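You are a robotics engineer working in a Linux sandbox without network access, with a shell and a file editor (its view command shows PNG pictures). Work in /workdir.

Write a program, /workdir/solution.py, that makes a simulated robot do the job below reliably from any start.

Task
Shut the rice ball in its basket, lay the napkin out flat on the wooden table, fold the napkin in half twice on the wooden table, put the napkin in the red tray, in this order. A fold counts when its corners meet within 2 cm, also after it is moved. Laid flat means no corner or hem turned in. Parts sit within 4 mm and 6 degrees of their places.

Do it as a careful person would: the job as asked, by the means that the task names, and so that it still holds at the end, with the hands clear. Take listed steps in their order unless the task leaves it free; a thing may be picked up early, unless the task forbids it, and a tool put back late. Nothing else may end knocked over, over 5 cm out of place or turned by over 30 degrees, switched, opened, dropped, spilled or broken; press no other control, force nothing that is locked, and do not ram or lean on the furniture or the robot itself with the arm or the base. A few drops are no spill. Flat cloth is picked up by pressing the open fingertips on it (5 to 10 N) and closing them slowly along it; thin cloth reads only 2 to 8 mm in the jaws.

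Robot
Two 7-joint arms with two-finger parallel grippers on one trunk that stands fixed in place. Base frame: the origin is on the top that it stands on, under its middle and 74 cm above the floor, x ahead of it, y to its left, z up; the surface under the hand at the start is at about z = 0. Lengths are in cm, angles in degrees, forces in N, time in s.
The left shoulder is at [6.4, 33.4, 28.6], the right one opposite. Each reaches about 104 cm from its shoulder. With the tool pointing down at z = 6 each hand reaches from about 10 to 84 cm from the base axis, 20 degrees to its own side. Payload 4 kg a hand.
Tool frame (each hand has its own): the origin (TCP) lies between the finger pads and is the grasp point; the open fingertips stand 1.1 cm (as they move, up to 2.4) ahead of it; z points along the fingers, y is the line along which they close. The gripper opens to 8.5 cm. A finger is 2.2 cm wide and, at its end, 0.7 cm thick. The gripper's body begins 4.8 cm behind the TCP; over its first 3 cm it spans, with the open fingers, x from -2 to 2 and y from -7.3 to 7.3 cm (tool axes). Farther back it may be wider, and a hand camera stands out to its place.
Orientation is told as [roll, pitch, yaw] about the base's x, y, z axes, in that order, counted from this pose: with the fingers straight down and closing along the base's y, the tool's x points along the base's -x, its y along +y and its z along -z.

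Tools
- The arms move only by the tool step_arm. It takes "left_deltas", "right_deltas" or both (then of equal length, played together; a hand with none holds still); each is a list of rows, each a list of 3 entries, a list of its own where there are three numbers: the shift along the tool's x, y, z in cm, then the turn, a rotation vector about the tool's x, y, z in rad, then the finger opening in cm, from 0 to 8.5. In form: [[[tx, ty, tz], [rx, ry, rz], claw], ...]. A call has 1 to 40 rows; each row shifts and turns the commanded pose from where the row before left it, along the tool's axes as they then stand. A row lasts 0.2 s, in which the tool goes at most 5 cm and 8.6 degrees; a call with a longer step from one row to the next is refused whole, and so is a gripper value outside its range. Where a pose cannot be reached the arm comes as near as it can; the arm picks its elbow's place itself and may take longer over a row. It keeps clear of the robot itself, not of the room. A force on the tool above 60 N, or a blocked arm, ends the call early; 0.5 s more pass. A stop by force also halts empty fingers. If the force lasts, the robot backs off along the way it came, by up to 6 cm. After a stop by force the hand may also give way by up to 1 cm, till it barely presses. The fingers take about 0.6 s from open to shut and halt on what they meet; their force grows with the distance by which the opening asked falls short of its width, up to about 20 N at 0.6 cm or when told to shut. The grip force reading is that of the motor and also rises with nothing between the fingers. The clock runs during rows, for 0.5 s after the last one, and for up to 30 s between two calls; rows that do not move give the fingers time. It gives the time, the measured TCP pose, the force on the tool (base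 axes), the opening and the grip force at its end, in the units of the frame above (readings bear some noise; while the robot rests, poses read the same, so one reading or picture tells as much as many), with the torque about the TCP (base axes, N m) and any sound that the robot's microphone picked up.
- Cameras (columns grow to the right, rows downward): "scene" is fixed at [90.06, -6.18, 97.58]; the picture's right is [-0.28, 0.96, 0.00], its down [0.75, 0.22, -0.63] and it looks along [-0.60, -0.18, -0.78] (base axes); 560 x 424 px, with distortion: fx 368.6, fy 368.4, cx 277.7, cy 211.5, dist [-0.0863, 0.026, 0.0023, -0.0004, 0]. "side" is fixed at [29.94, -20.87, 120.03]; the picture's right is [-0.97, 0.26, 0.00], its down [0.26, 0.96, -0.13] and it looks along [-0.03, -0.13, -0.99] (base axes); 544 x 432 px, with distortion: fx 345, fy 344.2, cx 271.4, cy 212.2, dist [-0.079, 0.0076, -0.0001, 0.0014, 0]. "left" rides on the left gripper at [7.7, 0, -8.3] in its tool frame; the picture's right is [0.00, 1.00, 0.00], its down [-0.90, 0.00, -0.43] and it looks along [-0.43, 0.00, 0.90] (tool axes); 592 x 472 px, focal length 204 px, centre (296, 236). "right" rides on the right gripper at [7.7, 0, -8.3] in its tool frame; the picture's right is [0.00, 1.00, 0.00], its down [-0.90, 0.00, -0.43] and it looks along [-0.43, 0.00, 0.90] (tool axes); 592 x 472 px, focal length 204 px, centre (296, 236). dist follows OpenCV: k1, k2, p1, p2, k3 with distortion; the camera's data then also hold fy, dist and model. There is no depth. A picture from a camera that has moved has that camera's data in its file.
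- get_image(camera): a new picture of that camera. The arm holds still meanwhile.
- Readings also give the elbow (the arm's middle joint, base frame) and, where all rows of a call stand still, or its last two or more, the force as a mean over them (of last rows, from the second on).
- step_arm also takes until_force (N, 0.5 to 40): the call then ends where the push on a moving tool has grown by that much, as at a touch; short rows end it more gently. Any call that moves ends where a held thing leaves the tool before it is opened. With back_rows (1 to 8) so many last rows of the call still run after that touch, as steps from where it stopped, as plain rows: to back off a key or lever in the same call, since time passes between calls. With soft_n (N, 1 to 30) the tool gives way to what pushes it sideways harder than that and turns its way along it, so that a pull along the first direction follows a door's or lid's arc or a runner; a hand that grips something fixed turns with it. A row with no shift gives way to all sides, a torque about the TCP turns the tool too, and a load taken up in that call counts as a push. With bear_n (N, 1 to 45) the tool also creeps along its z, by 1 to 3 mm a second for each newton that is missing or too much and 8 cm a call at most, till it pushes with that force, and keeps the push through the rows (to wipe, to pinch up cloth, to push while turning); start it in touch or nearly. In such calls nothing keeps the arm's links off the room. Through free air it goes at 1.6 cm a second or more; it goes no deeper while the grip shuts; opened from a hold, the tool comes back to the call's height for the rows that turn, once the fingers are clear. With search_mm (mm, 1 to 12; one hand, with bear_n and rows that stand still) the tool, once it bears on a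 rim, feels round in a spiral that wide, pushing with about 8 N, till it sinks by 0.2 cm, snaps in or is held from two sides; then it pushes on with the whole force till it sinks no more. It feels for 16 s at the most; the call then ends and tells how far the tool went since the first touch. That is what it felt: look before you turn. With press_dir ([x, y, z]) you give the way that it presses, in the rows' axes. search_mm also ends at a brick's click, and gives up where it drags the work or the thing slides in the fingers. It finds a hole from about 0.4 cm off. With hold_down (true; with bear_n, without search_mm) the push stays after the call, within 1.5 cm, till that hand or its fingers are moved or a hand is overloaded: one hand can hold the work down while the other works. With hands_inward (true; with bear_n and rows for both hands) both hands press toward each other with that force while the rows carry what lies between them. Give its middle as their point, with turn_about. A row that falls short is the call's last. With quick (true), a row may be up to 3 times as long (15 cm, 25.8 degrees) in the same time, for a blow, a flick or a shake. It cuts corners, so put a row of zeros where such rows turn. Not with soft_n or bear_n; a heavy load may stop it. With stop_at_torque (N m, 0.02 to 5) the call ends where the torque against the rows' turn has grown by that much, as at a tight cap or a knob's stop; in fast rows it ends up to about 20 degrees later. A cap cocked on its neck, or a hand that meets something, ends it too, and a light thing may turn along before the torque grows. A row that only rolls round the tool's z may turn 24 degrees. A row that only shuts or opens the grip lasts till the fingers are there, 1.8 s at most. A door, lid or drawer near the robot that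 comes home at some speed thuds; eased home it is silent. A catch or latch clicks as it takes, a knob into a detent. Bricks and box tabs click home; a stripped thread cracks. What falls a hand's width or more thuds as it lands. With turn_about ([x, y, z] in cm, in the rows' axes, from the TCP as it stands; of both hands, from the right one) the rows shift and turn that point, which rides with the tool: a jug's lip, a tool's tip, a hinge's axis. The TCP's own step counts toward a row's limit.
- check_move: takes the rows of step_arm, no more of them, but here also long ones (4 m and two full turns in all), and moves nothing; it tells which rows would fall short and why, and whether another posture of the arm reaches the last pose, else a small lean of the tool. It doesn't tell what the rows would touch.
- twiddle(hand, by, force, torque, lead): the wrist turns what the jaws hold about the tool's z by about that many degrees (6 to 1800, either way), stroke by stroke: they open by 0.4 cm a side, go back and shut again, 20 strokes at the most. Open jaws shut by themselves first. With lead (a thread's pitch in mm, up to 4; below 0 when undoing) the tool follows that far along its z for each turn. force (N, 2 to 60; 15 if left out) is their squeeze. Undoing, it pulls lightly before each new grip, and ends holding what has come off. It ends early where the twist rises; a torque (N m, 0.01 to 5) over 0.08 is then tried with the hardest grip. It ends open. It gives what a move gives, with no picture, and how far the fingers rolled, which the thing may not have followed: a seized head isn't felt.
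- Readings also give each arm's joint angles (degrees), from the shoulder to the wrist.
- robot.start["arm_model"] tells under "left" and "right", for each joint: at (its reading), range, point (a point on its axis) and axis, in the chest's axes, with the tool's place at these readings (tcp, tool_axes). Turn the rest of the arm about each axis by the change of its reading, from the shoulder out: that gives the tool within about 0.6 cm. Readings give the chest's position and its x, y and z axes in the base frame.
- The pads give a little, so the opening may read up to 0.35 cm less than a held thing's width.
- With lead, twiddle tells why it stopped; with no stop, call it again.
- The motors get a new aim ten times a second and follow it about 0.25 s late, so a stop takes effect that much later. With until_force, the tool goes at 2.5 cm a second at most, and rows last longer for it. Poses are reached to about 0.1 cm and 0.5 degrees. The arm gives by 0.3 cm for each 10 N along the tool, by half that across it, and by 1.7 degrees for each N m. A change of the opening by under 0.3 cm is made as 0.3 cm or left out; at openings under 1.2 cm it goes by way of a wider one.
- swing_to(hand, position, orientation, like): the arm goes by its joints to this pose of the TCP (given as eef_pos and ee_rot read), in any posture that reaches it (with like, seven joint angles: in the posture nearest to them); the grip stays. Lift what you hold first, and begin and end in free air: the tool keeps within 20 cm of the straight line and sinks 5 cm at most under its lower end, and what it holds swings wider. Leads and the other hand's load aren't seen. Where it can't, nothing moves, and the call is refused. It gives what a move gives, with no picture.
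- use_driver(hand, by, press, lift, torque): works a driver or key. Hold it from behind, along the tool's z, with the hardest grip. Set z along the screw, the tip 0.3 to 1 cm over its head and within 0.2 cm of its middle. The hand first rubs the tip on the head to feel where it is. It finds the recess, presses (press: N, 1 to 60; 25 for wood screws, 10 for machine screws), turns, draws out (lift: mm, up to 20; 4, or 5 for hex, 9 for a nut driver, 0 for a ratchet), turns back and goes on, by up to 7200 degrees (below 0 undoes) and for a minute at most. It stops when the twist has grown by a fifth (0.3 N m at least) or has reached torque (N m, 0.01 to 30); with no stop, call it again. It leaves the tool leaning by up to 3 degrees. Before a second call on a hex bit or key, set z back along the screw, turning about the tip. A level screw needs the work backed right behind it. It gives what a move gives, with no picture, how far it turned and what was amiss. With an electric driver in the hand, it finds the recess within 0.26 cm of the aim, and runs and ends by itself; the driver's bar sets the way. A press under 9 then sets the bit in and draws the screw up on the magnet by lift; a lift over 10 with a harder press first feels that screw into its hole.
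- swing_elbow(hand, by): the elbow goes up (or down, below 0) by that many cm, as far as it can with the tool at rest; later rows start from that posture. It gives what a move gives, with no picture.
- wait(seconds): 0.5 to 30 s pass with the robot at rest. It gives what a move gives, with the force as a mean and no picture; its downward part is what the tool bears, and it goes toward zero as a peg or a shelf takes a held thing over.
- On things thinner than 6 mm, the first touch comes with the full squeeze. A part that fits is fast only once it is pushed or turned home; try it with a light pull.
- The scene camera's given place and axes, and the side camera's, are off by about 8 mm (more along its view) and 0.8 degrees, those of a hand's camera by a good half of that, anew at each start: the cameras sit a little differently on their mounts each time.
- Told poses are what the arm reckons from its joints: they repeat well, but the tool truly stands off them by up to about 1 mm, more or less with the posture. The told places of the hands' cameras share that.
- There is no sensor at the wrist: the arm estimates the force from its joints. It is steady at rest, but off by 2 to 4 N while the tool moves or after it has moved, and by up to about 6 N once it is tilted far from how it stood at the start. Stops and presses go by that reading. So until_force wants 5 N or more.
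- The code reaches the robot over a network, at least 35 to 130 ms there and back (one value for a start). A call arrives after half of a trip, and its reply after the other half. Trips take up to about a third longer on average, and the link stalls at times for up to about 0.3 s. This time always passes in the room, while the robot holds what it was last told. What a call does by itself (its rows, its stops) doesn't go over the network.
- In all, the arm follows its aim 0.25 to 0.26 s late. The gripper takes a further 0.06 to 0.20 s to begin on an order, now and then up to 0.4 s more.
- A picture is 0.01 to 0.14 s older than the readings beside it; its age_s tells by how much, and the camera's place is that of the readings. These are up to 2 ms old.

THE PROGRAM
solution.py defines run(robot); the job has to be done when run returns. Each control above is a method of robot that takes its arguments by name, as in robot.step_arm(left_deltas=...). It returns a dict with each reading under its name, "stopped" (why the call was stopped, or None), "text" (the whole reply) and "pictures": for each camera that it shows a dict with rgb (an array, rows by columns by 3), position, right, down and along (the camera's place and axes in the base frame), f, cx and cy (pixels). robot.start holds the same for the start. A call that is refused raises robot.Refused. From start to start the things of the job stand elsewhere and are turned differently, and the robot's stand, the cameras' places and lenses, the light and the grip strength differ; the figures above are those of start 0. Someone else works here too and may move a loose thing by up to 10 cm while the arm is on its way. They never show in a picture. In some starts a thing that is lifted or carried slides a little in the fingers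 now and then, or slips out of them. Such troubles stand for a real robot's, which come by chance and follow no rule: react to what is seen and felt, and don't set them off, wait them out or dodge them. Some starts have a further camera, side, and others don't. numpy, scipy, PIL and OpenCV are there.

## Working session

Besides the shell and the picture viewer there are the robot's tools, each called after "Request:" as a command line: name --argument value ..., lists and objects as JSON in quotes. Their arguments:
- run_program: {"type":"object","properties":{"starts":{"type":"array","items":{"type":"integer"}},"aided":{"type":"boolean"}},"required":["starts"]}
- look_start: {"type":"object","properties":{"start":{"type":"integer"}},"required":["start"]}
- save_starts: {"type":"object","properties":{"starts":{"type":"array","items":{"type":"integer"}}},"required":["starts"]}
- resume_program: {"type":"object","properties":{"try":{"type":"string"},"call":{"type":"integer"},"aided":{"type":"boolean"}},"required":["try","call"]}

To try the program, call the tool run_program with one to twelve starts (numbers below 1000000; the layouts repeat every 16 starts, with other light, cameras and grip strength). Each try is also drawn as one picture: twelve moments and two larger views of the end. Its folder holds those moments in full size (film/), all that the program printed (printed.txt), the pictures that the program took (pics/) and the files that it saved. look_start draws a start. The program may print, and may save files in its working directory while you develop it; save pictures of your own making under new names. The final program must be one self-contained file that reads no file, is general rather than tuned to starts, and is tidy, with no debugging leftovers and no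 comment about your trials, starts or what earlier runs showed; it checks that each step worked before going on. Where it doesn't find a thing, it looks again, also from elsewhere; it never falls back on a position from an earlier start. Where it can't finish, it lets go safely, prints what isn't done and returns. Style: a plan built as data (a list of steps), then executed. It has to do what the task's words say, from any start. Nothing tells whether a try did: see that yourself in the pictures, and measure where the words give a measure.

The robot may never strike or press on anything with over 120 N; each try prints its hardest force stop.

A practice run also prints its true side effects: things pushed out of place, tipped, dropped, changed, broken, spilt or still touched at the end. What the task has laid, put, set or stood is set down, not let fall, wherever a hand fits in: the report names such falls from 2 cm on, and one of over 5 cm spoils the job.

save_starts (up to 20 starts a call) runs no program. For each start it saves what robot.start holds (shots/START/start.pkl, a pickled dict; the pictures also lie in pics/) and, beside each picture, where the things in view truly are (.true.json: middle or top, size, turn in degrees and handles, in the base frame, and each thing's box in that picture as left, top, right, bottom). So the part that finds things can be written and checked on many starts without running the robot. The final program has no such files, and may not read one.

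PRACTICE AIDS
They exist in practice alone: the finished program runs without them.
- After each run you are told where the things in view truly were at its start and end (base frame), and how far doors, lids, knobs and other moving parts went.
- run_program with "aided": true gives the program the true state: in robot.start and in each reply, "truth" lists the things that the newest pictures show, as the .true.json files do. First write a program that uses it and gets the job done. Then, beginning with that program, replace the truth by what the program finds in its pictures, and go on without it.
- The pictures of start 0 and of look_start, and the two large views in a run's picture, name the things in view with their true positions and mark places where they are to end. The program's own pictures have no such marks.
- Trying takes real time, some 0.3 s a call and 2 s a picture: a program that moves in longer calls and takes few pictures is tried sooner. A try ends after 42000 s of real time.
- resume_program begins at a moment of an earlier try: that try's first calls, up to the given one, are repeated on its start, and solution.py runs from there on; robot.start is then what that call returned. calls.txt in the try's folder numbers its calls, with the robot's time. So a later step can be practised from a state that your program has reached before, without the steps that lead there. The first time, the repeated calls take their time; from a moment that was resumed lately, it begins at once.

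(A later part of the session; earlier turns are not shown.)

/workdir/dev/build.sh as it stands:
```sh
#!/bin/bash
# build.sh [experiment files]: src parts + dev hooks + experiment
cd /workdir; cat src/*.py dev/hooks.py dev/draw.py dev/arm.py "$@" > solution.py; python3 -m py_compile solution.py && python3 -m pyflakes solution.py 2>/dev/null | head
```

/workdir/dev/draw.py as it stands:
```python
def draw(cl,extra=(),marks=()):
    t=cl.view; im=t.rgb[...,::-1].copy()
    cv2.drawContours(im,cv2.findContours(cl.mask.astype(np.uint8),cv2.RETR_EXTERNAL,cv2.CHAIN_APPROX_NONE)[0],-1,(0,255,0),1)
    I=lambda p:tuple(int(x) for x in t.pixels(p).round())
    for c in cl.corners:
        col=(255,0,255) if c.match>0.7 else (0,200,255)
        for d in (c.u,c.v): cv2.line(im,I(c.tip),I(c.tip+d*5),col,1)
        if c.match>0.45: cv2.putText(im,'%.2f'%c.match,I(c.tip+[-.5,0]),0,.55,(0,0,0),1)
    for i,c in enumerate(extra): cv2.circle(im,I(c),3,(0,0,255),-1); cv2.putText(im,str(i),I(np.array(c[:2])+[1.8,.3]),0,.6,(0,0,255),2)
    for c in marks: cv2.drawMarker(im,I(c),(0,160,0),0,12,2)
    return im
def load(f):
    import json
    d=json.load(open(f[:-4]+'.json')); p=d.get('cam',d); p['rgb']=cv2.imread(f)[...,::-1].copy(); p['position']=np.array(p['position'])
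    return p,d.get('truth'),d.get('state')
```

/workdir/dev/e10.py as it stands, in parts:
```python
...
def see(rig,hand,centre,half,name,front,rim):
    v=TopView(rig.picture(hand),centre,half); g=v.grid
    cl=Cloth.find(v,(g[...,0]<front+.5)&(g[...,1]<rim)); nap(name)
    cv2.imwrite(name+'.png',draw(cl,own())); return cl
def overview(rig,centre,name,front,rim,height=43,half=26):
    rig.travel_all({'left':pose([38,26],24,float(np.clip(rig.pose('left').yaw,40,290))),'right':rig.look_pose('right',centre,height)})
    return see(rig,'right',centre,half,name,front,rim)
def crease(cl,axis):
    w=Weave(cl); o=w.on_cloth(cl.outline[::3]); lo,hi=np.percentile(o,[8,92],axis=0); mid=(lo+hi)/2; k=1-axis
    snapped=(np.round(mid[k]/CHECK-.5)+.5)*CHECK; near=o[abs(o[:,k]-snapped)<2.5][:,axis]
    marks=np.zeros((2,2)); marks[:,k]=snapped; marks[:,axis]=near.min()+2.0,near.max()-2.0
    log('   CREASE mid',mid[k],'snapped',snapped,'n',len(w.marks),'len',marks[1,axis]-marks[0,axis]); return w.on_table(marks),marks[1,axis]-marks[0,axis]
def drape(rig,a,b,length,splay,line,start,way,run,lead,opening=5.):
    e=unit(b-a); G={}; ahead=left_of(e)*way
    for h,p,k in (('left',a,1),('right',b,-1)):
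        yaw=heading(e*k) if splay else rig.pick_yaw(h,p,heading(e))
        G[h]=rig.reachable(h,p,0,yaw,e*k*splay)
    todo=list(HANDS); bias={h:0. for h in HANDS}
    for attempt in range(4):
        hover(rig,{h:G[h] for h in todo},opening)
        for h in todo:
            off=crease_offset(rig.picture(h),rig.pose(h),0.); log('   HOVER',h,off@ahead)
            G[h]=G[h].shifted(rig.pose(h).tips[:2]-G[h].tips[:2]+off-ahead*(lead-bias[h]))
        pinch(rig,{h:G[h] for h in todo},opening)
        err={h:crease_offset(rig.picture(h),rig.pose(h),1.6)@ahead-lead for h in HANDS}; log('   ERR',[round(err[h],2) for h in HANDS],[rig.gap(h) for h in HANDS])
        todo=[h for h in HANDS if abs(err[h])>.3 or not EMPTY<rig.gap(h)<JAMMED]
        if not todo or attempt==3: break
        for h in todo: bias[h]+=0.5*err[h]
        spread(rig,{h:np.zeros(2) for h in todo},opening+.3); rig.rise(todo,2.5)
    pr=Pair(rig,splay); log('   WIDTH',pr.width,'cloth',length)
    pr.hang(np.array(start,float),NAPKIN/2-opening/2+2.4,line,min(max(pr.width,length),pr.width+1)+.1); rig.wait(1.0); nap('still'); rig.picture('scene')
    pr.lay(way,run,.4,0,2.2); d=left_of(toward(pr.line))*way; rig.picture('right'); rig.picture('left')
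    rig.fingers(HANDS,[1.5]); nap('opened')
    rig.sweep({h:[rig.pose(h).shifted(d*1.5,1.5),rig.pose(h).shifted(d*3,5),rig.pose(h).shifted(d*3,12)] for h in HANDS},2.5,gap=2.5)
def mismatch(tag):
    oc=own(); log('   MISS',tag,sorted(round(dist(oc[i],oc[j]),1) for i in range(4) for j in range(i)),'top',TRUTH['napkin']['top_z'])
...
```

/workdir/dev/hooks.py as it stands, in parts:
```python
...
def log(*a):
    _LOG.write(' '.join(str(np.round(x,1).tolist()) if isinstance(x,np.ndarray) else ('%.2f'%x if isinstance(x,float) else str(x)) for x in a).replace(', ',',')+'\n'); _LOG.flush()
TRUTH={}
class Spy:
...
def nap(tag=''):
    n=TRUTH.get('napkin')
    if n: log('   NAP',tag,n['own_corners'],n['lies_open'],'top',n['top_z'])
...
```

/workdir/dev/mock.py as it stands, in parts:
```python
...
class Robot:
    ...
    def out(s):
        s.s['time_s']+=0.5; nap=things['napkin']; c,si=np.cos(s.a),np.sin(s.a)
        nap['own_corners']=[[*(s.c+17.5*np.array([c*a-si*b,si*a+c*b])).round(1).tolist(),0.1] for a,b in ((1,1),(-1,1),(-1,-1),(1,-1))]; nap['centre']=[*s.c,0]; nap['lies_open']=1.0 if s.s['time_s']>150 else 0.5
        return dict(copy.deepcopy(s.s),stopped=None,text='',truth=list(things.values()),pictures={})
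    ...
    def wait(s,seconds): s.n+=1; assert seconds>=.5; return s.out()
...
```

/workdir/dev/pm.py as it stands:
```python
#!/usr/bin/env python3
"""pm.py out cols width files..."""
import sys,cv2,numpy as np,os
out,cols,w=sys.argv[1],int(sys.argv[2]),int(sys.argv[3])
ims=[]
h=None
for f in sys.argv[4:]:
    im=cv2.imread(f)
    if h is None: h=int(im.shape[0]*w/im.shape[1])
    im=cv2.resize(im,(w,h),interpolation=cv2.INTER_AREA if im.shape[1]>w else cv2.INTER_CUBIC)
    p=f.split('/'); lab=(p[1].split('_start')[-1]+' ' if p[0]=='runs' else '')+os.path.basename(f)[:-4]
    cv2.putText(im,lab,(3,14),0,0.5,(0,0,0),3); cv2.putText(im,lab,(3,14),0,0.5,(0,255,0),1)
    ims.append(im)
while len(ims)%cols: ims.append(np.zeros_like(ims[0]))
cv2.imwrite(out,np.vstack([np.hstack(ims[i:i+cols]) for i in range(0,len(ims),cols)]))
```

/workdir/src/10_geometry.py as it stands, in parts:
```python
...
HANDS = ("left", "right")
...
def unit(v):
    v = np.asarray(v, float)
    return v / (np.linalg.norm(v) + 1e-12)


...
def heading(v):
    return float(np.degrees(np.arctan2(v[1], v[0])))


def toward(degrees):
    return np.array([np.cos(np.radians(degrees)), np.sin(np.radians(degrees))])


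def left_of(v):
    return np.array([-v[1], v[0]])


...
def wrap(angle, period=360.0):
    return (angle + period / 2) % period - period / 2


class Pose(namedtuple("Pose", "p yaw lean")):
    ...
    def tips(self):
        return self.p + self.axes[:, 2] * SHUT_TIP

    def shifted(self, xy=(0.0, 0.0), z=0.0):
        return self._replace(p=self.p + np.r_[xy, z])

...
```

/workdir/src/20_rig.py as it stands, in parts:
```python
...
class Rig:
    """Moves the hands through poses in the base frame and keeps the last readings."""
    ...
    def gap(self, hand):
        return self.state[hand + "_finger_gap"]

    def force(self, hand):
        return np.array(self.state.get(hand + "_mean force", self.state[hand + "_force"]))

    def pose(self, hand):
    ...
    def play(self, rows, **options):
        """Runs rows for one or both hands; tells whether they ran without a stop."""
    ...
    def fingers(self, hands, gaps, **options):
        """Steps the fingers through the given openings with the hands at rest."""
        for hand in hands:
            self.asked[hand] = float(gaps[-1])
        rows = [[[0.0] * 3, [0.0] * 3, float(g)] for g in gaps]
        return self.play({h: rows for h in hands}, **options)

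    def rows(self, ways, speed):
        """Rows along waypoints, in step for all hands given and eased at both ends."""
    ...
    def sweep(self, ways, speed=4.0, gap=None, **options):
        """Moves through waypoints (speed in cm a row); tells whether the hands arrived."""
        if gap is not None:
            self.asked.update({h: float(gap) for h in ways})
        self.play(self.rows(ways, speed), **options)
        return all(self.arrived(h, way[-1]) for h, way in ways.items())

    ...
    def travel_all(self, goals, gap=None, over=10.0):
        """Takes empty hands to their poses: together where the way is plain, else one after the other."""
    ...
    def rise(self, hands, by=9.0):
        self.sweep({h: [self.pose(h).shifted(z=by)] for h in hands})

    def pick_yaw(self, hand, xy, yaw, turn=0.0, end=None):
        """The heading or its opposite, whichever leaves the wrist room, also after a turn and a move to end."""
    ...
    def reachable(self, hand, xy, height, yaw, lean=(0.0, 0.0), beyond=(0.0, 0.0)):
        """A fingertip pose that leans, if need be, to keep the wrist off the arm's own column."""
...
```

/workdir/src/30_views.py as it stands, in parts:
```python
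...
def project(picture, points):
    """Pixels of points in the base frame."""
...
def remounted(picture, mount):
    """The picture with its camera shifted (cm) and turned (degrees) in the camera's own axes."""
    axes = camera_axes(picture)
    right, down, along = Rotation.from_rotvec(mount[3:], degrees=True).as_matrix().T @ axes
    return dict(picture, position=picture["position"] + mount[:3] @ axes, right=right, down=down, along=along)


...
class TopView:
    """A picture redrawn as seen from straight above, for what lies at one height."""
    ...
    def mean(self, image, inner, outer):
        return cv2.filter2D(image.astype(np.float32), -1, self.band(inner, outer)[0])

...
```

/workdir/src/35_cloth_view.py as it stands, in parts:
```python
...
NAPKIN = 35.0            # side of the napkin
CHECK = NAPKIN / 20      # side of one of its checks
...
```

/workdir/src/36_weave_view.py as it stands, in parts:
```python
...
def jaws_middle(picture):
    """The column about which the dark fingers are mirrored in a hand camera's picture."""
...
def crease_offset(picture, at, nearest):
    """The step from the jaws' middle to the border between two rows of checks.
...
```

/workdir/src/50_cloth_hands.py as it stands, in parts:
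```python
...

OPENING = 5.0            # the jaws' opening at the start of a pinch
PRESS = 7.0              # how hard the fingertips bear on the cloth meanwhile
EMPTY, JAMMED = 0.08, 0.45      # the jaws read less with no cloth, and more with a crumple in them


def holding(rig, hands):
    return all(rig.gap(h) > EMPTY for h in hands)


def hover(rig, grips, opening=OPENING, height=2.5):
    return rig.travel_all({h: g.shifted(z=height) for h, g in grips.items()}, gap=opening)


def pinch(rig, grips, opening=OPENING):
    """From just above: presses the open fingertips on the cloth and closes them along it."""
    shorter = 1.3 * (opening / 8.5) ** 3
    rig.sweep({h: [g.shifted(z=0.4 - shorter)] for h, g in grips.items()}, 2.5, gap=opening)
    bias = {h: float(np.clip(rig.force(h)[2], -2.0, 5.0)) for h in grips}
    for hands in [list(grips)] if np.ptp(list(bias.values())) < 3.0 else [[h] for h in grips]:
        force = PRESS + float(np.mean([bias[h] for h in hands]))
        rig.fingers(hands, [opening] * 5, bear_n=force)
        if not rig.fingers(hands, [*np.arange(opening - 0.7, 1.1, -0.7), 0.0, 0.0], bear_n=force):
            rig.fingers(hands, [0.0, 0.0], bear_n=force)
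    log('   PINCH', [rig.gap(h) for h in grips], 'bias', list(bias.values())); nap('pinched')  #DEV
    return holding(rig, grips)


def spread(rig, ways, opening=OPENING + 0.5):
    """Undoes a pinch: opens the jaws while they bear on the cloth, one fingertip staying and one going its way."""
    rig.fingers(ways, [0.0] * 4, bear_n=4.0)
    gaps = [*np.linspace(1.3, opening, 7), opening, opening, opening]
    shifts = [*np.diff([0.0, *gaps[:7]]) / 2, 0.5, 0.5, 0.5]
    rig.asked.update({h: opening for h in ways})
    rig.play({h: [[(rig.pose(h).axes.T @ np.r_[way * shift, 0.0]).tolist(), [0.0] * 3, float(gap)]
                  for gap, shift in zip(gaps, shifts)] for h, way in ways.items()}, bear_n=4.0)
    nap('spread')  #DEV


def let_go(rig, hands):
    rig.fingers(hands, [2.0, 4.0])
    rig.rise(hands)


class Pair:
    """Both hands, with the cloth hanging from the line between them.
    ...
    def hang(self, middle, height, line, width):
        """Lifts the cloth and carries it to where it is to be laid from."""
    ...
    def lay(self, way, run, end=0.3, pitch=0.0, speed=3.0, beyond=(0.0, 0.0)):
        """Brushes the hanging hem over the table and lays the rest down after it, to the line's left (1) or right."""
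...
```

View /workdir/v/m1.png

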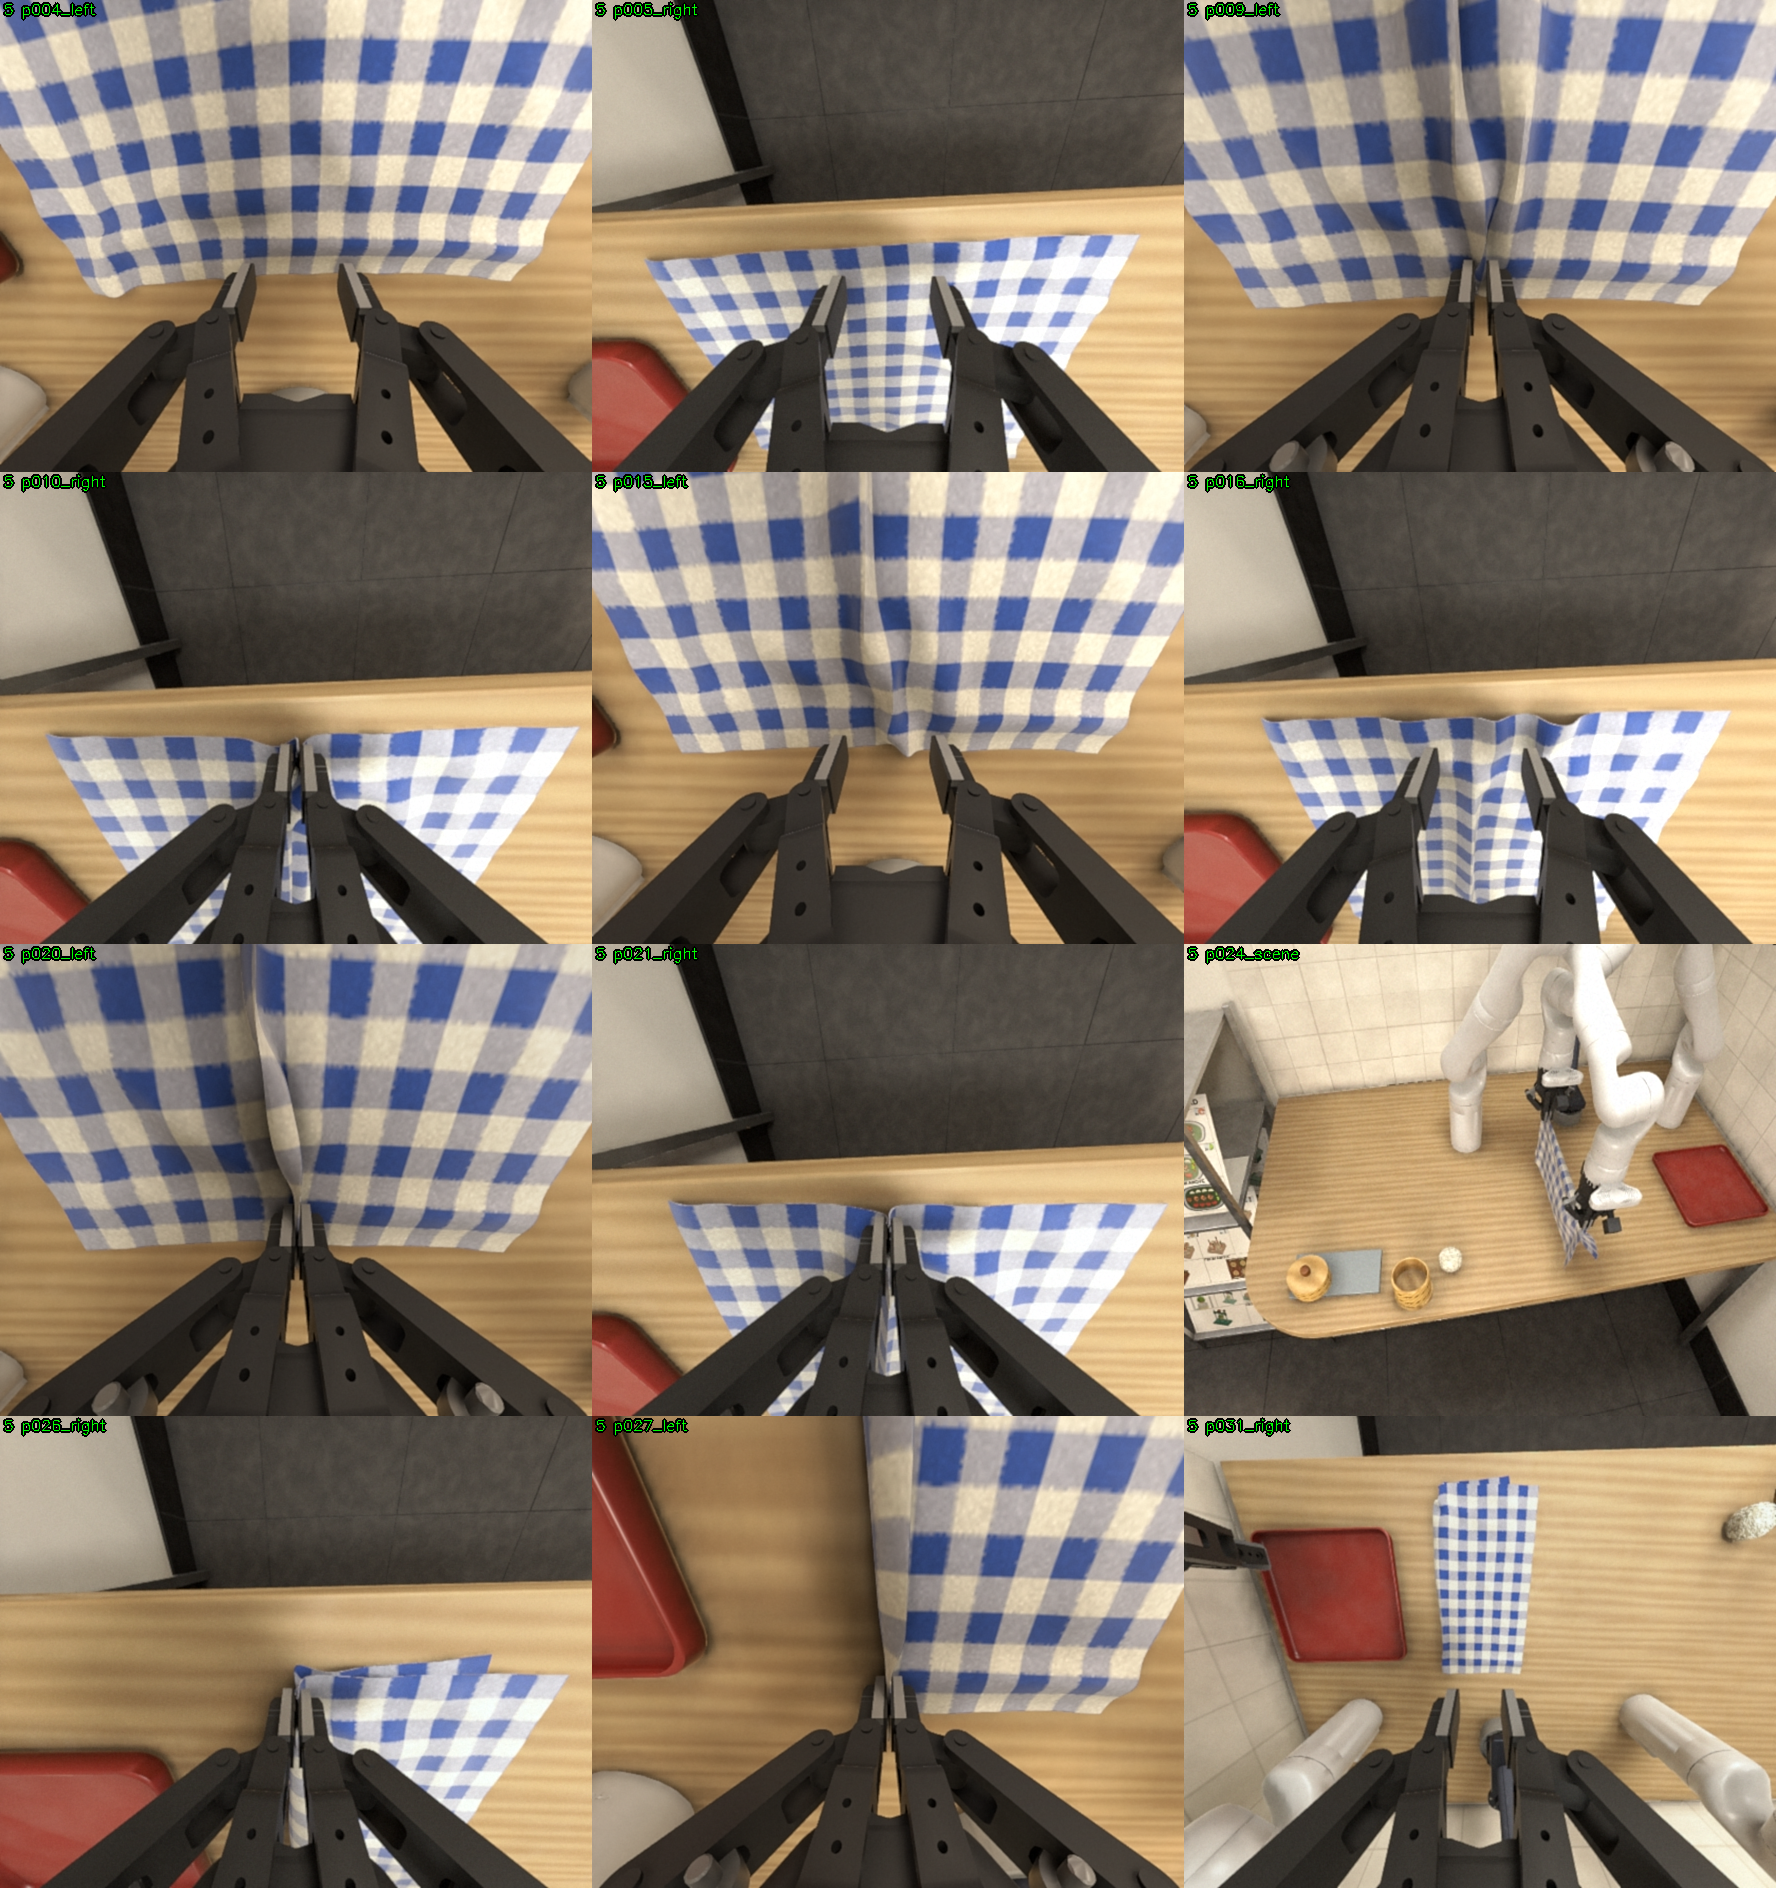

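```bash
cd /workdir
python3 - <<'E'
s=open('/workdir/dev/e10.py').read()
s=s[:s.index('def drape(')]
s+='''
def waves(rig,h,origin,across,nearest):
    picture,at=rig.picture(h),rig.pose(h)
    drift=(project(picture,at.tips)[0]-jaws_middle(picture))/picture["f"]; depth=(at.tips-picture["position"])@picture["along"]
    view=TopView(remounted(picture,np.r_[drift*depth,np.zeros(5)]),at.tips,10.,step=0.05)
    strip=at.tips[:2]-np.outer(np.arange(0.0,1.0,0.1),toward(at.yaw)); out=[]
    for side in (1,-1):
        steps=side*(nearest+np.arange(0.025,2*CHECK,0.05)); shade=view.at(view.warmth,strip[:,None]+np.outer(steps,across)).mean(0)
        out.append(shade@np.exp(1j*np.pi*(steps+(at.tips[:2]-origin)@across)/CHECK))
    return np.array(out)
def gathered(w,w0,expect):
    g=np.angle(w/w0)*CHECK/np.pi*np.array([-1,1]); return expect+wrap(g-expect,2*CHECK)
def close(rig,G,opening,force,step,to=0.):
    rig.sweep({h:[g.shifted(z=0.4-1.3*(opening/8.5)**3)] for h,g in G.items()},2.5,gap=opening)
    f=force+float(np.mean([np.clip(rig.force(h)[2],-2,5) for h in G]))
    rig.fingers(HANDS,[opening]*5,bear_n=f); M=[np.round(rig.state[h+'_moment'],2).tolist() for h in HANDS]
    gaps=list(np.arange(opening-step,max(to,1.2)-.01,-step))+([0.] if to==0 else [])
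    rig.fingers(HANDS,gaps,bear_n=f); return M
TR=dict(A=(5,7,.7),B=(5,13,.35),C=(8,10,.6),D=(5,10,.6,2.4,6),E=(3.2,13,.33),F=(6.5,10,.6))
def run(robot):
    robot=Spy(robot); rig=Rig(robot); T=TRUTH
    rig.picture('scene'); tb=T['wooden table']['top']; front=tb[0]+39; rim=tb[1]+69.5-27.2
    for n,name in enumerate('BCDEFA'*3):
        V=TR[name]; centre=np.array(T['napkin']['centre'][:2])
        cl=overview(rig,centre,'o%02d'%n,front,rim) if n else see(rig,'right',centre,26,'o00',front,rim)
        (a,b),_=crease(cl,0); e=unit(b-a); d=left_of(e)
        G={h:rig.reachable(h,p,0,rig.pick_yaw(h,p,heading(e))) for h,p in (('left',a),('right',b))}
        hover(rig,G,V[0]); W0={}; O={}
        for h in HANDS:
            at=rig.pose(h); w=waves(rig,h,at.tips[:2],d,0.); off=np.angle(-w[0]*w[1])*CHECK/(2*np.pi)
            O[h]=at.tips[:2]+d*off; W0[h]=w*np.exp(-1j*np.pi*off/CHECK); G[h]=G[h].shifted(O[h]-G[h].tips[:2])
        total=np.full(2,V[0]/2-.6); expect={h:total for h in HANDS}
        if len(V)>3:
            close(rig,G,*V[:4]); rig.rise(HANDS,.5); hover(rig,G,V[4])
            for h in HANDS:
                g=gathered(waves(rig,h,O[h],d,2.8),W0[h],np.full(2,.9)); log('   STAGE1',h,g.round(2).tolist())
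                G[h]=G[h].shifted(d*(g[1]-g[0])/2); expect[h]=g+V[4]/2-.5+np.array([1,-1])*(g[1]-g[0])/2*1
            M=close(rig,G,V[4],7,.6)
        else: M=close(rig,G,*V)
        nap('pinched'); out=[]
        for h in HANDS:
            c=(rig.pose(h).tips[:2]-O[h])@d; g=gathered(waves(rig,h,O[h],d,1.6),W0[h],expect[h]); g=g+np.array([c,-c])
            out.append('%s g%.2f (%.2f %.2f) e%+.2f'%(h[0],rig.gap(h),g[0],g[1],(g[0]-g[1])/2))
        log('TRIAL',n,name,*out,M)
        rig.rise(HANDS,.5); rig.fingers(HANDS,[4.]); s=1 if centre[1]<-3 else -1; far=12-max(expect['left'])
        P={h:rig.reachable(h,G[h].tips[:2]+d*s*far+e*(1.5 if h=='left' else -1.5),0,G[h].yaw) for h in HANDS}
        rig.sweep({h:[rig.pose(h).shifted(z=5),P[h].shifted(z=5),P[h].shifted(z=.3)] for h in HANDS},4,gap=2.)
        f=4+float(np.mean([np.clip(rig.force(h)[2],-2,5) for h in HANDS])); rig.fingers(HANDS,[2.]*3,bear_n=f)
        run_=2*max(expect['left'])+3; dx=np.clip(front-21-centre[0],-2,2)
        rig.play(rig.rows({h:[rig.pose(h).shifted(d*s*run_+[dx,0])] for h in HANDS},1.5),bear_n=f); rig.rise(HANDS,6)
    log('real',_time.time()-robot.t0)
'''
open('/workdir/dev/e11.py','w').write(s)
E
dev/build.sh dev/e11.py; FLAT=1 python3 dev/mock.py 5 2>&1 | tail -5; grep -E 'TRIAL|STAGE' /tmp/mock/log.txt | cut -c1-150 | head -5
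```

```text
swing right call 4
done 403.69999999999993 311
TRIAL 0 B l g0.20 (3.50 3.51) e-0.00 r g0.20 (3.52 3.51) e+0.01 [[0.0,0.0,0.0],[0.0,0.0,0.0]]
TRIAL 1 C l g0.20 (3.51 3.54) e-0.02 r g0.20 (3.53 3.50) e+0.01 [[0.0,0.0,0.0],[0.0,0.0,0.0]]
   STAGE1 left [-0.01,0.02]
   STAGE1 right [0.04,0.03]
TRIAL 2 D l g0.20 (3.48 3.50) e-0.01 r g0.20 (3.53 3.51) e+0.01 [[0.0,0.0,0.0],[0.0,0.0,0.0]]
```

Request:
resume_program --try "008_start8" --call 55 --aided true

```text
start 8: the program ran to its end; ended at 589 s after 318 calls; force stops 0; side effects: rice tray was pushed out of place; picture: runs/014_start8/film.png
truly, at the start (base frame, cm): rice basket middle [43.1, -49.0, 4.0], turned 123.0 degrees; sticky rice ball middle [48.7, -63.7, 3.2], turned 20.0 degrees; woven lid middle [40.3, -83.8, 3.6], turned 51.0 degrees; napkin middle [21.2, -77.9, 1.6], its own corners [[25.7, -77.8, 0.1], [26.7, -87.9, 1.8], [17.1, -89.8, 0.1], [12.7, -62.8, 0.3]], 36% lying open; wooden table top [16.5, -22.5, 0.0], turned -90.0 degrees; rice tray top [35.8, 3.7, 0.4], turned 58.0 degrees; red tray middle [35.8, 3.7, 1.0], turned 58.0 degrees; rice board middle [43.3, -70.4, 0.5], turned 82.0 degrees
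truly, at the end (base frame, cm): rice basket middle [43.1, -49.0, 4.0], turned 123.0 degrees; sticky rice ball middle [48.7, -63.7, 3.2], turned 20.0 degrees; woven lid middle [40.3, -83.8, 3.6], turned 51.0 degrees; napkin middle [33.5, -1.5, 0.1], its own corners [[11.6, 10.4, 0.7], [45.4, 19.8, 0.4], [55.4, -13.4, 0.1], [21.9, -22.8, 0.9]], 99% lying open; wooden table top [16.5, -22.5, 0.0], turned -90.0 degrees; rice tray top [35.7, 32.5, 0.4], turned 90.0 degrees; red tray middle [35.7, 32.5, 1.0], turned 90.0 degrees
```

```bash
cd /workdir; d=$(ls -d runs/* | tail -1); echo $d; grep -E 'TRIAL|STAGE|real' $d/log.txt | cut -c1-150; grep -E 'NAP o' $d/log.txt | awk '{print $4,$6}' | tr '\n' '|'
```

```text
runs/014_start8
TRIAL 0 B l g0.21 (2.47 2.47) e+0.00 r g0.21 (2.57 2.64) e-0.04 [[0.1,0.39,-0.13],[-0.18,0.13,0.12]]
TRIAL 1 C l g0.21 (4.64 3.36) e+0.64 r g0.21 (4.32 3.86) e+0.23 [[0.01,0.05,0.0],[-0.25,0.05,-0.07]]
   STAGE1 left [1.3,1.13]
   STAGE1 right [1.03,1.28]
TRIAL 2 D l g0.21 (4.75 3.45) e+0.65 r g0.28 (3.97 4.04) e-0.03 [[0.33,0.24,-0.01],[-0.18,-0.14,0.0]]
TRIAL 3 E l g0.21 (1.54 1.70) e-0.08 r g0.37 (1.65 1.38) e+0.14 [[0.27,0.1,0.17],[-0.31,-0.15,0.16]]
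TRIAL 4 F l g0.21 (3.92 2.71) e+0.61 r g0.21 (3.22 3.22) e-0.00 [[0.25,0.08,0.0],[-0.08,0.06,-0.03]]
TRIAL 5 A l g0.21 (1.95 1.70) e+0.12 r g0.21 (1.74 1.89) e-0.07 [[-0.12,0.19,-0.1],[-0.14,0.03,0.0]]
TRIAL 6 B l g0.21 (3.03 2.36) e+0.33 r g0.21 (2.46 2.65) e-0.09 [[0.08,-0.09,0.08],[-0.21,-0.24,0.04]]
TRIAL 7 C l g0.60 (4.04 2.83) e+0.61 r g0.21 (4.34 3.87) e+0.23 [[0.01,0.19,0.09],[-0.31,-0.15,0.04]]
   STAGE1 left [1.08,1.36]
   STAGE1 right [1.18,1.32]
TRIAL 8 D l g0.21 (4.43 3.34) e+0.55 r g0.21 (4.09 4.16) e-0.04 [[0.04,0.33,0.03],[-0.27,0.03,0.15]]
TRIAL 9 E l g0.21 (1.76 1.42) e+0.17 r g0.21 (1.79 1.54) e+0.13 [[0.28,-0.2,-0.08],[-0.25,-0.02,-0.01]]
TRIAL 10 F l g0.21 (3.32 3.25) e+0.04 r g1.08 (2.83 2.95) e-0.06 [[0.19,0.35,-0.04],[-0.07,0.06,-0.03]]
TRIAL 11 A l g0.21 (3.21 2.00) e+0.60 r g0.21 (2.56 2.61) e-0.02 [[-0.05,-0.02,0.05],[-0.2,0.02,0.04]]
TRIAL 12 B l g0.21 (2.63 2.48) e+0.07 r g0.21 (2.49 2.73) e-0.12 [[0.51,0.29,-0.03],[-0.17,-0.27,-0.04]]
TRIAL 13 C l g0.21 (3.92 3.85) e+0.04 r g0.21 (4.06 4.28) e-0.11 [[0.31,0.45,0.05],[-0.24,0.02,0.07]]
   STAGE1 left [1.28,1.0]
   STAGE1 right [1.33,1.25]
TRIAL 14 D l g0.21 (4.32 3.01) e+0.65 r g0.21 (4.40 4.05) e+0.18 [[0.13,0.09,0.06],[-0.12,0.21,0.08]]
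TRIAL 15 E l g0.21 (1.58 1.54) e+0.02 r g0.21 (1.64 1.60) e+0.02 [[0.06,0.06,0.04],[-0.52,-0.27,0.05]]
TRIAL 16 F l g0.21 (3.26 3.19) e+0.04 r g0.21 (3.20 3.31) e-0.06 [[-0.06,-0.05,-0.09],[0.09,0.09,0.1]]
TRIAL 17 A l g0.21 (2.42 2.35) e+0.03 r g0.21 (1.79 1.87) e-0.04 [[0.02,0.31,0.16],[-0.28,-0.14,0.04]]
real 1136.79
0.96 1.00|0.97 0.90|0.98 1.00|0.97 1.30|0.99 0.90|0.99 0.90|0.99 0.90|0.99 0.90|0.99 1.20|0.99 1.00|0.99 0.90|0.99 1.00|0.99 0.90|0.98 2.80|0.98 0.90|0.97 2.20|0.98 1.20|0.99 1.20|
```

```bash
cd /workdir
python3 - <<'E'
s=open('/workdir/src/50_cloth_hands.py').read()
a=s.index('OPENING = '); b=s.index('def spread(')
s=s[:a]+'''EMPTY, JAMMED = 0.08, 0.45      # the jaws read less with no cloth, and more with a crumple in them

# The opening at the start of a pinch, how hard the fingertips bear on the cloth, and the steps in which they close.
Pinch = namedtuple("Pinch", "opening press step")
DEEP = Pinch(5.0, 9.0, 0.6)
FINE = Pinch(3.2, 13.0, 0.33)


def holding(rig, hands):
    return all(rig.gap(h) > EMPTY for h in hands)


def hover(rig, grips, opening):
    return rig.travel_all({h: g.shifted(z=2.5) for h, g in grips.items()}, gap=opening)


def touch_down(rig, grips, opening):
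    """Brings the fingertips just above the cloth; gives what each hand's force reads there."""
    shorter = 1.3 * (opening / 8.5) ** 3
    rig.sweep({h: [g.shifted(z=0.4 - shorter)] for h, g in grips.items()}, 2.5, gap=opening)
    return {h: float(np.clip(rig.force(h)[2], -2.0, 5.0)) for h in grips}


def pinch(rig, grips, kind):
    """From just above: presses the open fingertips on the cloth and closes them along it."""
    bias = touch_down(rig, grips, kind.opening)
    for hands in [list(grips)] if np.ptp(list(bias.values())) < 3.0 else [[h] for h in grips]:
        force = kind.press + float(np.mean([bias[h] for h in hands]))
        rig.fingers(hands, [kind.opening] * 5, bear_n=force)
        if not rig.fingers(hands, [*np.arange(kind.opening - kind.step, 1.19, -kind.step), 0.0], bear_n=force):
            rig.fingers(hands, [0.0], bear_n=force)
    log('   PINCH', [rig.gap(h) for h in grips], 'bias', list(bias.values())); nap('pinched')  #DEV
    return holding(rig, grips)


def stroke(rig, spots, shift):
    """Presses the fingertips lightly on the cloth and draws it along the table."""
    hover(rig, spots, 2.0)
    force = 4.0 + float(np.mean(list(touch_down(rig, spots, 2.0).values())))
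    rig.fingers(spots, [2.0] * 3, bear_n=force)
    rig.play(rig.rows({h: [rig.pose(h).shifted(shift)] for h in spots}, 1.5), bear_n=force)
    rig.rise(spots, 6.0)
    nap('stroked')  #DEV


'''+s[b:]
s=s.replace('def spread(rig, ways, opening=OPENING + 0.5):','def spread(rig, ways, opening):')
open('/workdir/src/50_cloth_hands.py','w').write(s)
s=open('/workdir/dev/e10.py').read()
a=s.index('def drape('); b=s.index('def mismatch(')
s=s[:a]+'''def drape(rig,a,b,length,splay,line,start,way,run,lead,K=FINE,force=False):
    e=unit(b-a); G={}; ahead=left_of(e)*way
    for h,p,k in (('left',a,1),('right',b,-1)):
        yaw=heading(e*k) if splay else rig.pick_yaw(h,p,heading(e))
        G[h]=rig.reachable(h,p,0,yaw,e*k*splay)
    hover(rig,G,K.opening)
    for h in HANDS:
        off=crease_offset(rig.picture(h),rig.pose(h),0.); log('   HOVER',h,float(off@ahead))
        G[h]=G[h].shifted(rig.pose(h).tips[:2]-G[h].tips[:2]+off-ahead*lead)
    pinch(rig,G,K)
    err={h:float(crease_offset(rig.picture(h),rig.pose(h),1.6)@ahead-lead) for h in HANDS}; log('   ERR',[round(err[h],2) for h in HANDS],[rig.gap(h) for h in HANDS])
    if not force and any(abs(err[h])>.35 or not EMPTY<rig.gap(h)<.6 for h in HANDS):
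        rig.rise(HANDS,.5); rig.fingers(HANDS,[3.]); rig.rise(HANDS,4)
        stroke(rig,{h:g.shifted(-ahead*11) for h,g in G.items()},-ahead*5); return False
    pr=Pair(rig,splay); log('   WIDTH',pr.width,'cloth',length)
    pr.hang(np.array(start,float),NAPKIN/2-K.opening/2+2.4,line,min(max(pr.width,length),pr.width+1)+.1); rig.wait(1.0); nap('still'); rig.picture('scene')
    pr.lay(way,run,.4,0,2.2); d=left_of(toward(pr.line))*way; rig.picture('right'); rig.picture('left')
    rig.fingers(HANDS,[1.5]); nap('opened')
    rig.sweep({h:[rig.pose(h).shifted(d*1.5,1.5),rig.pose(h).shifted(d*3,5),rig.pose(h).shifted(d*3,12)] for h in HANDS},2.5,gap=2.5); return True
'''+s[b:s.index('def run(')]+'''def run(robot):
    robot=Spy(robot); rig=Rig(robot); T=TRUTH
    rig.picture('scene'); tb=T['wooden table']['top']; front=tb[0]+39; rim=tb[1]+69.5-27.2
    C=lambda:np.array(T['napkin']['centre'][:2]); cl=see(rig,'right',C(),26,'f0',front,rim); end=min(rim-7,10)
    for k in range(3):
        (a,b),n=crease(cl,0); ok=drape(rig,a,b,n,0,0,[front-21,end-24],1,24,0.,force=k==2)
        cl=overview(rig,C(),'f1',front,rim)
        if ok: break
    mismatch('fold1')
    for k in range(3):
        (b,a),n=crease(cl,1); ok=drape(rig,a,b,n,8,-90,[19,-4],1,24,0.,force=k==2)
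        cl=overview(rig,C(),'f2',front,rim,*((30,15) if ok else ()))
        if ok: break
    mismatch('fold2'); log('real',_time.time()-robot.t0)
'''
open('/workdir/dev/e10.py','w').write(s)
E
dev/build.sh dev/e10.py; FLAT=1 python3 dev/mock.py 5 2>&1 | tail -2
```

```text
      ^^^^^^^
AttributeError: 'NoneType' object has no attribute 'view'
```

Request:
resume_program --try "008_start8" --call 55 --aided true

```text
start 8: the program ran to its end; ended at 206 s after 41 calls; force stops 0; side effects: rice tray was pushed out of place; picture: runs/015_start8/film.png
truly, at the start (base frame, cm): rice basket middle [43.1, -49.0, 4.0], turned 123.0 degrees; sticky rice ball middle [48.7, -63.7, 3.2], turned 20.0 degrees; woven lid middle [40.3, -83.8, 3.6], turned 51.0 degrees; napkin middle [21.2, -77.9, 1.6], its own corners [[25.7, -77.8, 0.1], [26.7, -87.9, 1.8], [17.1, -89.8, 0.1], [12.7, -62.8, 0.3]], 36% lying open; wooden table top [16.5, -22.5, 0.0], turned -90.0 degrees; rice tray top [35.8, 3.7, 0.4], turned 58.0 degrees; red tray middle [35.8, 3.7, 1.0], turned 58.0 degrees; rice board middle [43.3, -70.4, 0.5], turned 82.0 degrees
truly, at the end (base frame, cm): rice basket middle [43.1, -49.0, 4.0], turned 123.0 degrees; sticky rice ball middle [48.7, -63.7, 3.2], turned 20.0 degrees; woven lid middle [40.3, -83.8, 3.6], turned 51.0 degrees; napkin middle [34.3, -2.6, 0.9], its own corners [[23.3, -4.8, 0.1], [28.9, -4.6, 0.1], [27.5, -13.1, 0.3], [26.7, -11.3, 0.8]], 28% lying open; wooden table top [16.5, -22.5, 0.0], turned -90.0 degrees; rice tray top [35.7, 32.5, 0.4], turned 90.0 degrees; red tray middle [35.7, 32.5, 1.0], turned 90.0 degrees
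```

Request:
resume_program --try "008_start5" --call 45 --aided true

```text
start 5: the program ran to its end; ended at 244 s after 79 calls; force stops 0; side effects: rice tray was pushed out of place; picture: runs/016_start5/film.png
truly, at the start (base frame, cm): rice basket middle [50.1, -52.0, 4.0], turned 79.0 degrees; sticky rice ball middle [44.7, -42.6, 2.2], turned 94.0 degrees; woven lid middle [44.7, -75.7, 4.0], turned -74.0 degrees; napkin middle [19.9, -77.2, 1.8], its own corners [[23.6, -72.8, 0.1], [30.3, -80.8, 1.0], [21.9, -85.2, 0.1], [5.3, -68.8, 0.1]], 34% lying open; wooden table top [16.5, -22.5, 0.0], turned -90.0 degrees; rice tray top [33.1, 2.4, 0.4], turned 67.0 degrees; red tray middle [33.1, 2.4, 1.0], turned 67.0 degrees; rice board middle [43.1, -69.9, 0.5], turned 85.0 degrees
truly, at the end (base frame, cm): rice basket middle [50.1, -52.0, 4.0], turned 79.0 degrees; sticky rice ball middle [44.7, -42.6, 2.2], turned 94.0 degrees; woven lid middle [44.7, -75.7, 4.0], turned -74.0 degrees; napkin middle [34.6, -2.7, 0.8], its own corners [[27.9, -6.5, 0.1], [22.6, -5.7, 0.1], [27.4, -12.8, 0.2], [29.2, -13.6, 0.1]], 30% lying open; wooden table top [16.5, -22.5, 0.0], turned -90.0 degrees; rice tray top [33.0, 32.6, 0.4], turned 90.0 degrees; red tray middle [33.0, 32.6, 1.0], turned 90.0 degrees
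```

```bash
cd /workdir; for d in $(ls -d runs/* | tail -2); do echo $d; grep -vE '^#|NAP (opened|hung)' $d/log.txt | cut -c1-130; done
```

```text
runs/015_start8
   NAP f0 [[17.1,13.8,0.9],[52.0,14.5,0.2],[52.3,-19.9,0.1],[17.7,-20.7,0.9]] 0.96 top 1.00
   CREASE mid 0.89 snapped 0.88 n 99 len 31.27
   HOVER left -0.37
   HOVER right -0.34
   PINCH [0.21,0.21] bias [0.8,0.8]
   NAP pinched [[16.8,12.0,0.9],[51.9,13.5,0.3],[52.7,-18.6,0.1],[17.9,-19.6,1.0]] 0.89 top 1.60
   ERR [-0.18,-0.06] [0.21,0.21]
   WIDTH 30.96 cloth 31.27
   NAP still [[17.1,-13.0,1.7],[51.9,-13.5,1.2],[51.8,-13.6,1.1],[17.4,-15.5,2.2]] 0.06 top 19.20
   NAP laid [[17.1,-5.7,0.1],[52.7,-6.1,0.1],[52.1,-6.7,0.1],[17.2,-5.8,0.9]] 0.48 top 1.80
   NAP f1 [[17.1,-5.7,0.1],[52.7,-6.2,0.1],[52.1,-6.7,0.1],[17.2,-5.8,0.9]] 0.50 top 1.40
   MISS fold1 [0.8,0.8,34.9,35.0,35.5,35.6] top 1.40
   CREASE mid -0.91 snapped -0.88 n 50 len 13.83
   HOVER left -0.27
   HOVER right -0.21
   PINCH [0.53,0.21] bias [0.7,1.8]
   NAP pinched [[18.7,-6.1,0.1],[51.7,-6.0,0.1],[51.1,-6.5,0.1],[19.2,-6.2,0.9]] 0.46 top 2.30
   ERR [-0.05,0.03] [0.53,0.21]
   WIDTH 13.37 cloth 13.83
   NAP still [[17.5,-5.9,0.1],[25.3,-5.7,0.1],[19.8,-12.9,1.8],[16.8,-11.6,2.0]] 0.11 top 19.20
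   NAP laid [[23.4,-4.8,0.1],[28.9,-4.5,0.1],[27.5,-13.1,0.3],[26.7,-11.3,0.8]] 0.27 top 3.60
   NAP f2 [[23.3,-4.8,0.1],[28.9,-4.6,0.1],[27.5,-13.1,0.3],[26.7,-11.3,0.8]] 0.28 top 3.60
   MISS fold2 [2.0,5.6,7.1,7.4,8.6,9.3] top 3.60
real 210.19
runs/016_start5
   NAP f0 [[53.6,15.8,0.1],[18.6,16.1,0.1],[18.5,-17.1,0.1],[53.9,-19.3,0.1]] 0.94 top 0.90
   CREASE mid 0.88 snapped 0.88 n 100 len 31.24
   HOVER left 0.33
   HOVER right 0.49
   PINCH [0.19,0.4] bias [1.8,-0.8]
   NAP pinched [[54.7,14.5,0.1],[19.3,15.8,0.1],[18.6,-16.0,0.1],[54.3,-17.5,0.1]] 0.90 top 1.80
   ERR [0.11,0.33] [0.19,0.4]
   WIDTH 31.02 cloth 31.24
   NAP still [[50.9,-11.6,1.5],[16.3,-14.4,1.4],[16.8,-14.8,1.4],[51.3,-13.1,1.5]] 0.08 top 19.10
   NAP laid [[51.6,-5.6,0.1],[16.3,-5.8,0.1],[16.6,-6.3,0.1],[52.2,-6.0,0.1]] 0.48 top 1.80
   NAP f1 [[51.6,-5.6,0.1],[16.3,-5.8,0.1],[16.6,-6.3,0.1],[52.2,-6.1,0.1]] 0.50 top 1.60
   MISS fold1 [0.6,0.8,35.0,35.3,35.6,35.9] top 1.60
   CREASE mid 0.96 snapped 0.88 n 49 len 13.85
   HOVER left 0.37
   HOVER right 0.42
   PINCH [0.4,0.19] bias [2.0,0.6]
   NAP pinched [[51.3,-5.5,0.1],[17.5,-5.6,0.1],[18.0,-6.1,0.2],[50.5,-6.7,0.1]] 0.47 top 2.30
   ERR [0.11,0.75] [0.4,0.19]
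   NAP stroked [[48.9,-6.5,0.1],[13.4,-5.5,0.1],[13.9,-5.6,0.2],[48.0,-7.7,0.1]] 0.50 top 1.50
   NAP f2 [[48.9,-6.5,0.1],[13.4,-5.5,0.1],[13.9,-5.6,0.2],[48.0,-7.7,0.1]] 0.50 top 1.50
   CREASE mid -2.52 snapped -2.62 n 50 len 14.02
   HOVER left 0.23
   HOVER right 0.23
   PINCH [0.35,0.4] bias [1.5,1.0]
   NAP pinched [[48.3,-5.8,0.2],[14.2,-5.7,0.1],[15.4,-6.1,0.2],[46.9,-7.1,0.1]] 0.47 top 2.30
   ERR [0.12,0.73] [0.35,0.4]
   NAP stroked [[48.3,-6.0,0.2],[12.7,-4.9,0.1],[13.8,-5.4,0.2],[47.1,-7.2,0.1]] 0.49 top 1.70
   NAP f2 [[48.3,-6.0,0.2],[12.7,-4.9,0.1],[13.8,-5.4,0.2],[47.1,-7.2,0.1]] 0.49 top 1.70
   CREASE mid -2.64 snapped -2.62 n 47 len 14.01
   HOVER left 0.51
   HOVER right 0.57
   PINCH [0.48,0.35] bias [2.8,-0.4]
   NAP pinched [[47.8,-6.3,0.2],[14.1,-5.4,0.1],[15.2,-5.6,0.2],[46.6,-7.2,0.1]] 0.47 top 2.10
   ERR [0.25,0.74] [0.48,0.35]
   WIDTH 14.31 cloth 14.01
   NAP still [[22.6,-7.0,0.3],[15.8,-5.0,0.1],[18.1,-12.5,2.0],[20.3,-12.6,1.7]] 0.10 top 19.40
   NAP laid [[27.9,-6.5,0.1],[22.7,-5.7,0.1],[27.6,-12.8,0.2],[29.2,-13.6,0.1]] 0.27 top 3.00
   NAP f2 [[27.9,-6.5,0.1],[22.6,-5.7,0.1],[27.4,-12.8,0.2],[29.2,-13.6,0.1]] 0.30 top 2.90
   MISS fold2 [2.0,5.4,6.3,7.2,8.6,10.3] top 2.90
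real 546.01
```

```bash
cd /workdir; ls runs/015_start8/*.png runs/016_start5/p*.png | sed 's/.*\///' | tr '\n' ' '; python3 dev/pm.py v/m1.png 3 592 $(ls runs/015_start8/p0*.png | tail -8 | head -6) $(ls runs/016_start5/p0*.png | sed -n '11,14p') $(ls runs/016_start5/p0*.png | tail -5 | head -2); grep -E '^#(2[5-9]|3[0-6]) ' runs/015_start8/log.txt | sed -E 's/ el\[[^]]*\]//g; s/ j7=[-0-9]*//g' | cut -c1-200
```

```text
f0.png f1.png f2.png film.png p001_scene.png p002_right.png p004_left.png p005_right.png p009_left.png p010_right.png p014_scene.png p016_right.png p017_left.png p021_right.png p025_left.png p026_right.png p030_left.png p031_right.png p034_scene.png p036_right.png p037_left.png p041_right.png p001_scene.png p002_right.png p004_left.png p005_right.png p009_left.png p010_right.png p013_scene.png p015_right.png p016_left.png p020_right.png p022_left.png p023_right.png p027_left.png p028_right.png p041_right.png p043_left.png p044_right.png p048_left.png p049_right.png p059_right.png p061_left.png p062_right.png p068_left.png p069_right.png p072_scene.png p074_right.png p075_left.png p079_right.png #25 pic left
#26 pic right
#27 t=181.9 step_ L [34.6,9.5,2.8] [0,-8,-89] g3.20/0 F[2,0,1] R [34.8,-5.0,3.0] [0,-8,90] g3.20/0 F[0,0,2] 
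#28 t=183.5 step_ L [34.7,9.4,2.6] [0,-8,-89] g3.24/2 F[0,2,15] R [34.9,-4.9,2.5] [0,-8,90] g3.29/1 F[-1,-4,13] 
#29 t=191.5 step_ L [34.6,9.3,2.7] [0,-8,-89] g0.53/4 F[-1,0,14] R [35.2,-4.7,2.6] [-1,-8,90] g0.21/31 F[2,-2,14] 
#30 pic left
#31 pic right
#32 t=194.3 step_ L [19.0,3.2,20.2] [0,-8,-92] g0.48/4 F[2,-1,-1] R [18.8,-11.6,20.3] [1,-8,88] g0.21/31 F[1,2,-1] 
#33 t=195.9 wait 
#34 pic scene
#35 t=199.8 step_ L [43.0,3.0,3.1] [0,-8,-93] g0.53/4 F[-2,-2,1] R [42.8,-11.8,3.0] [0,-8,87] g0.21/30 F[0,2,1] 
#36 pic right
```

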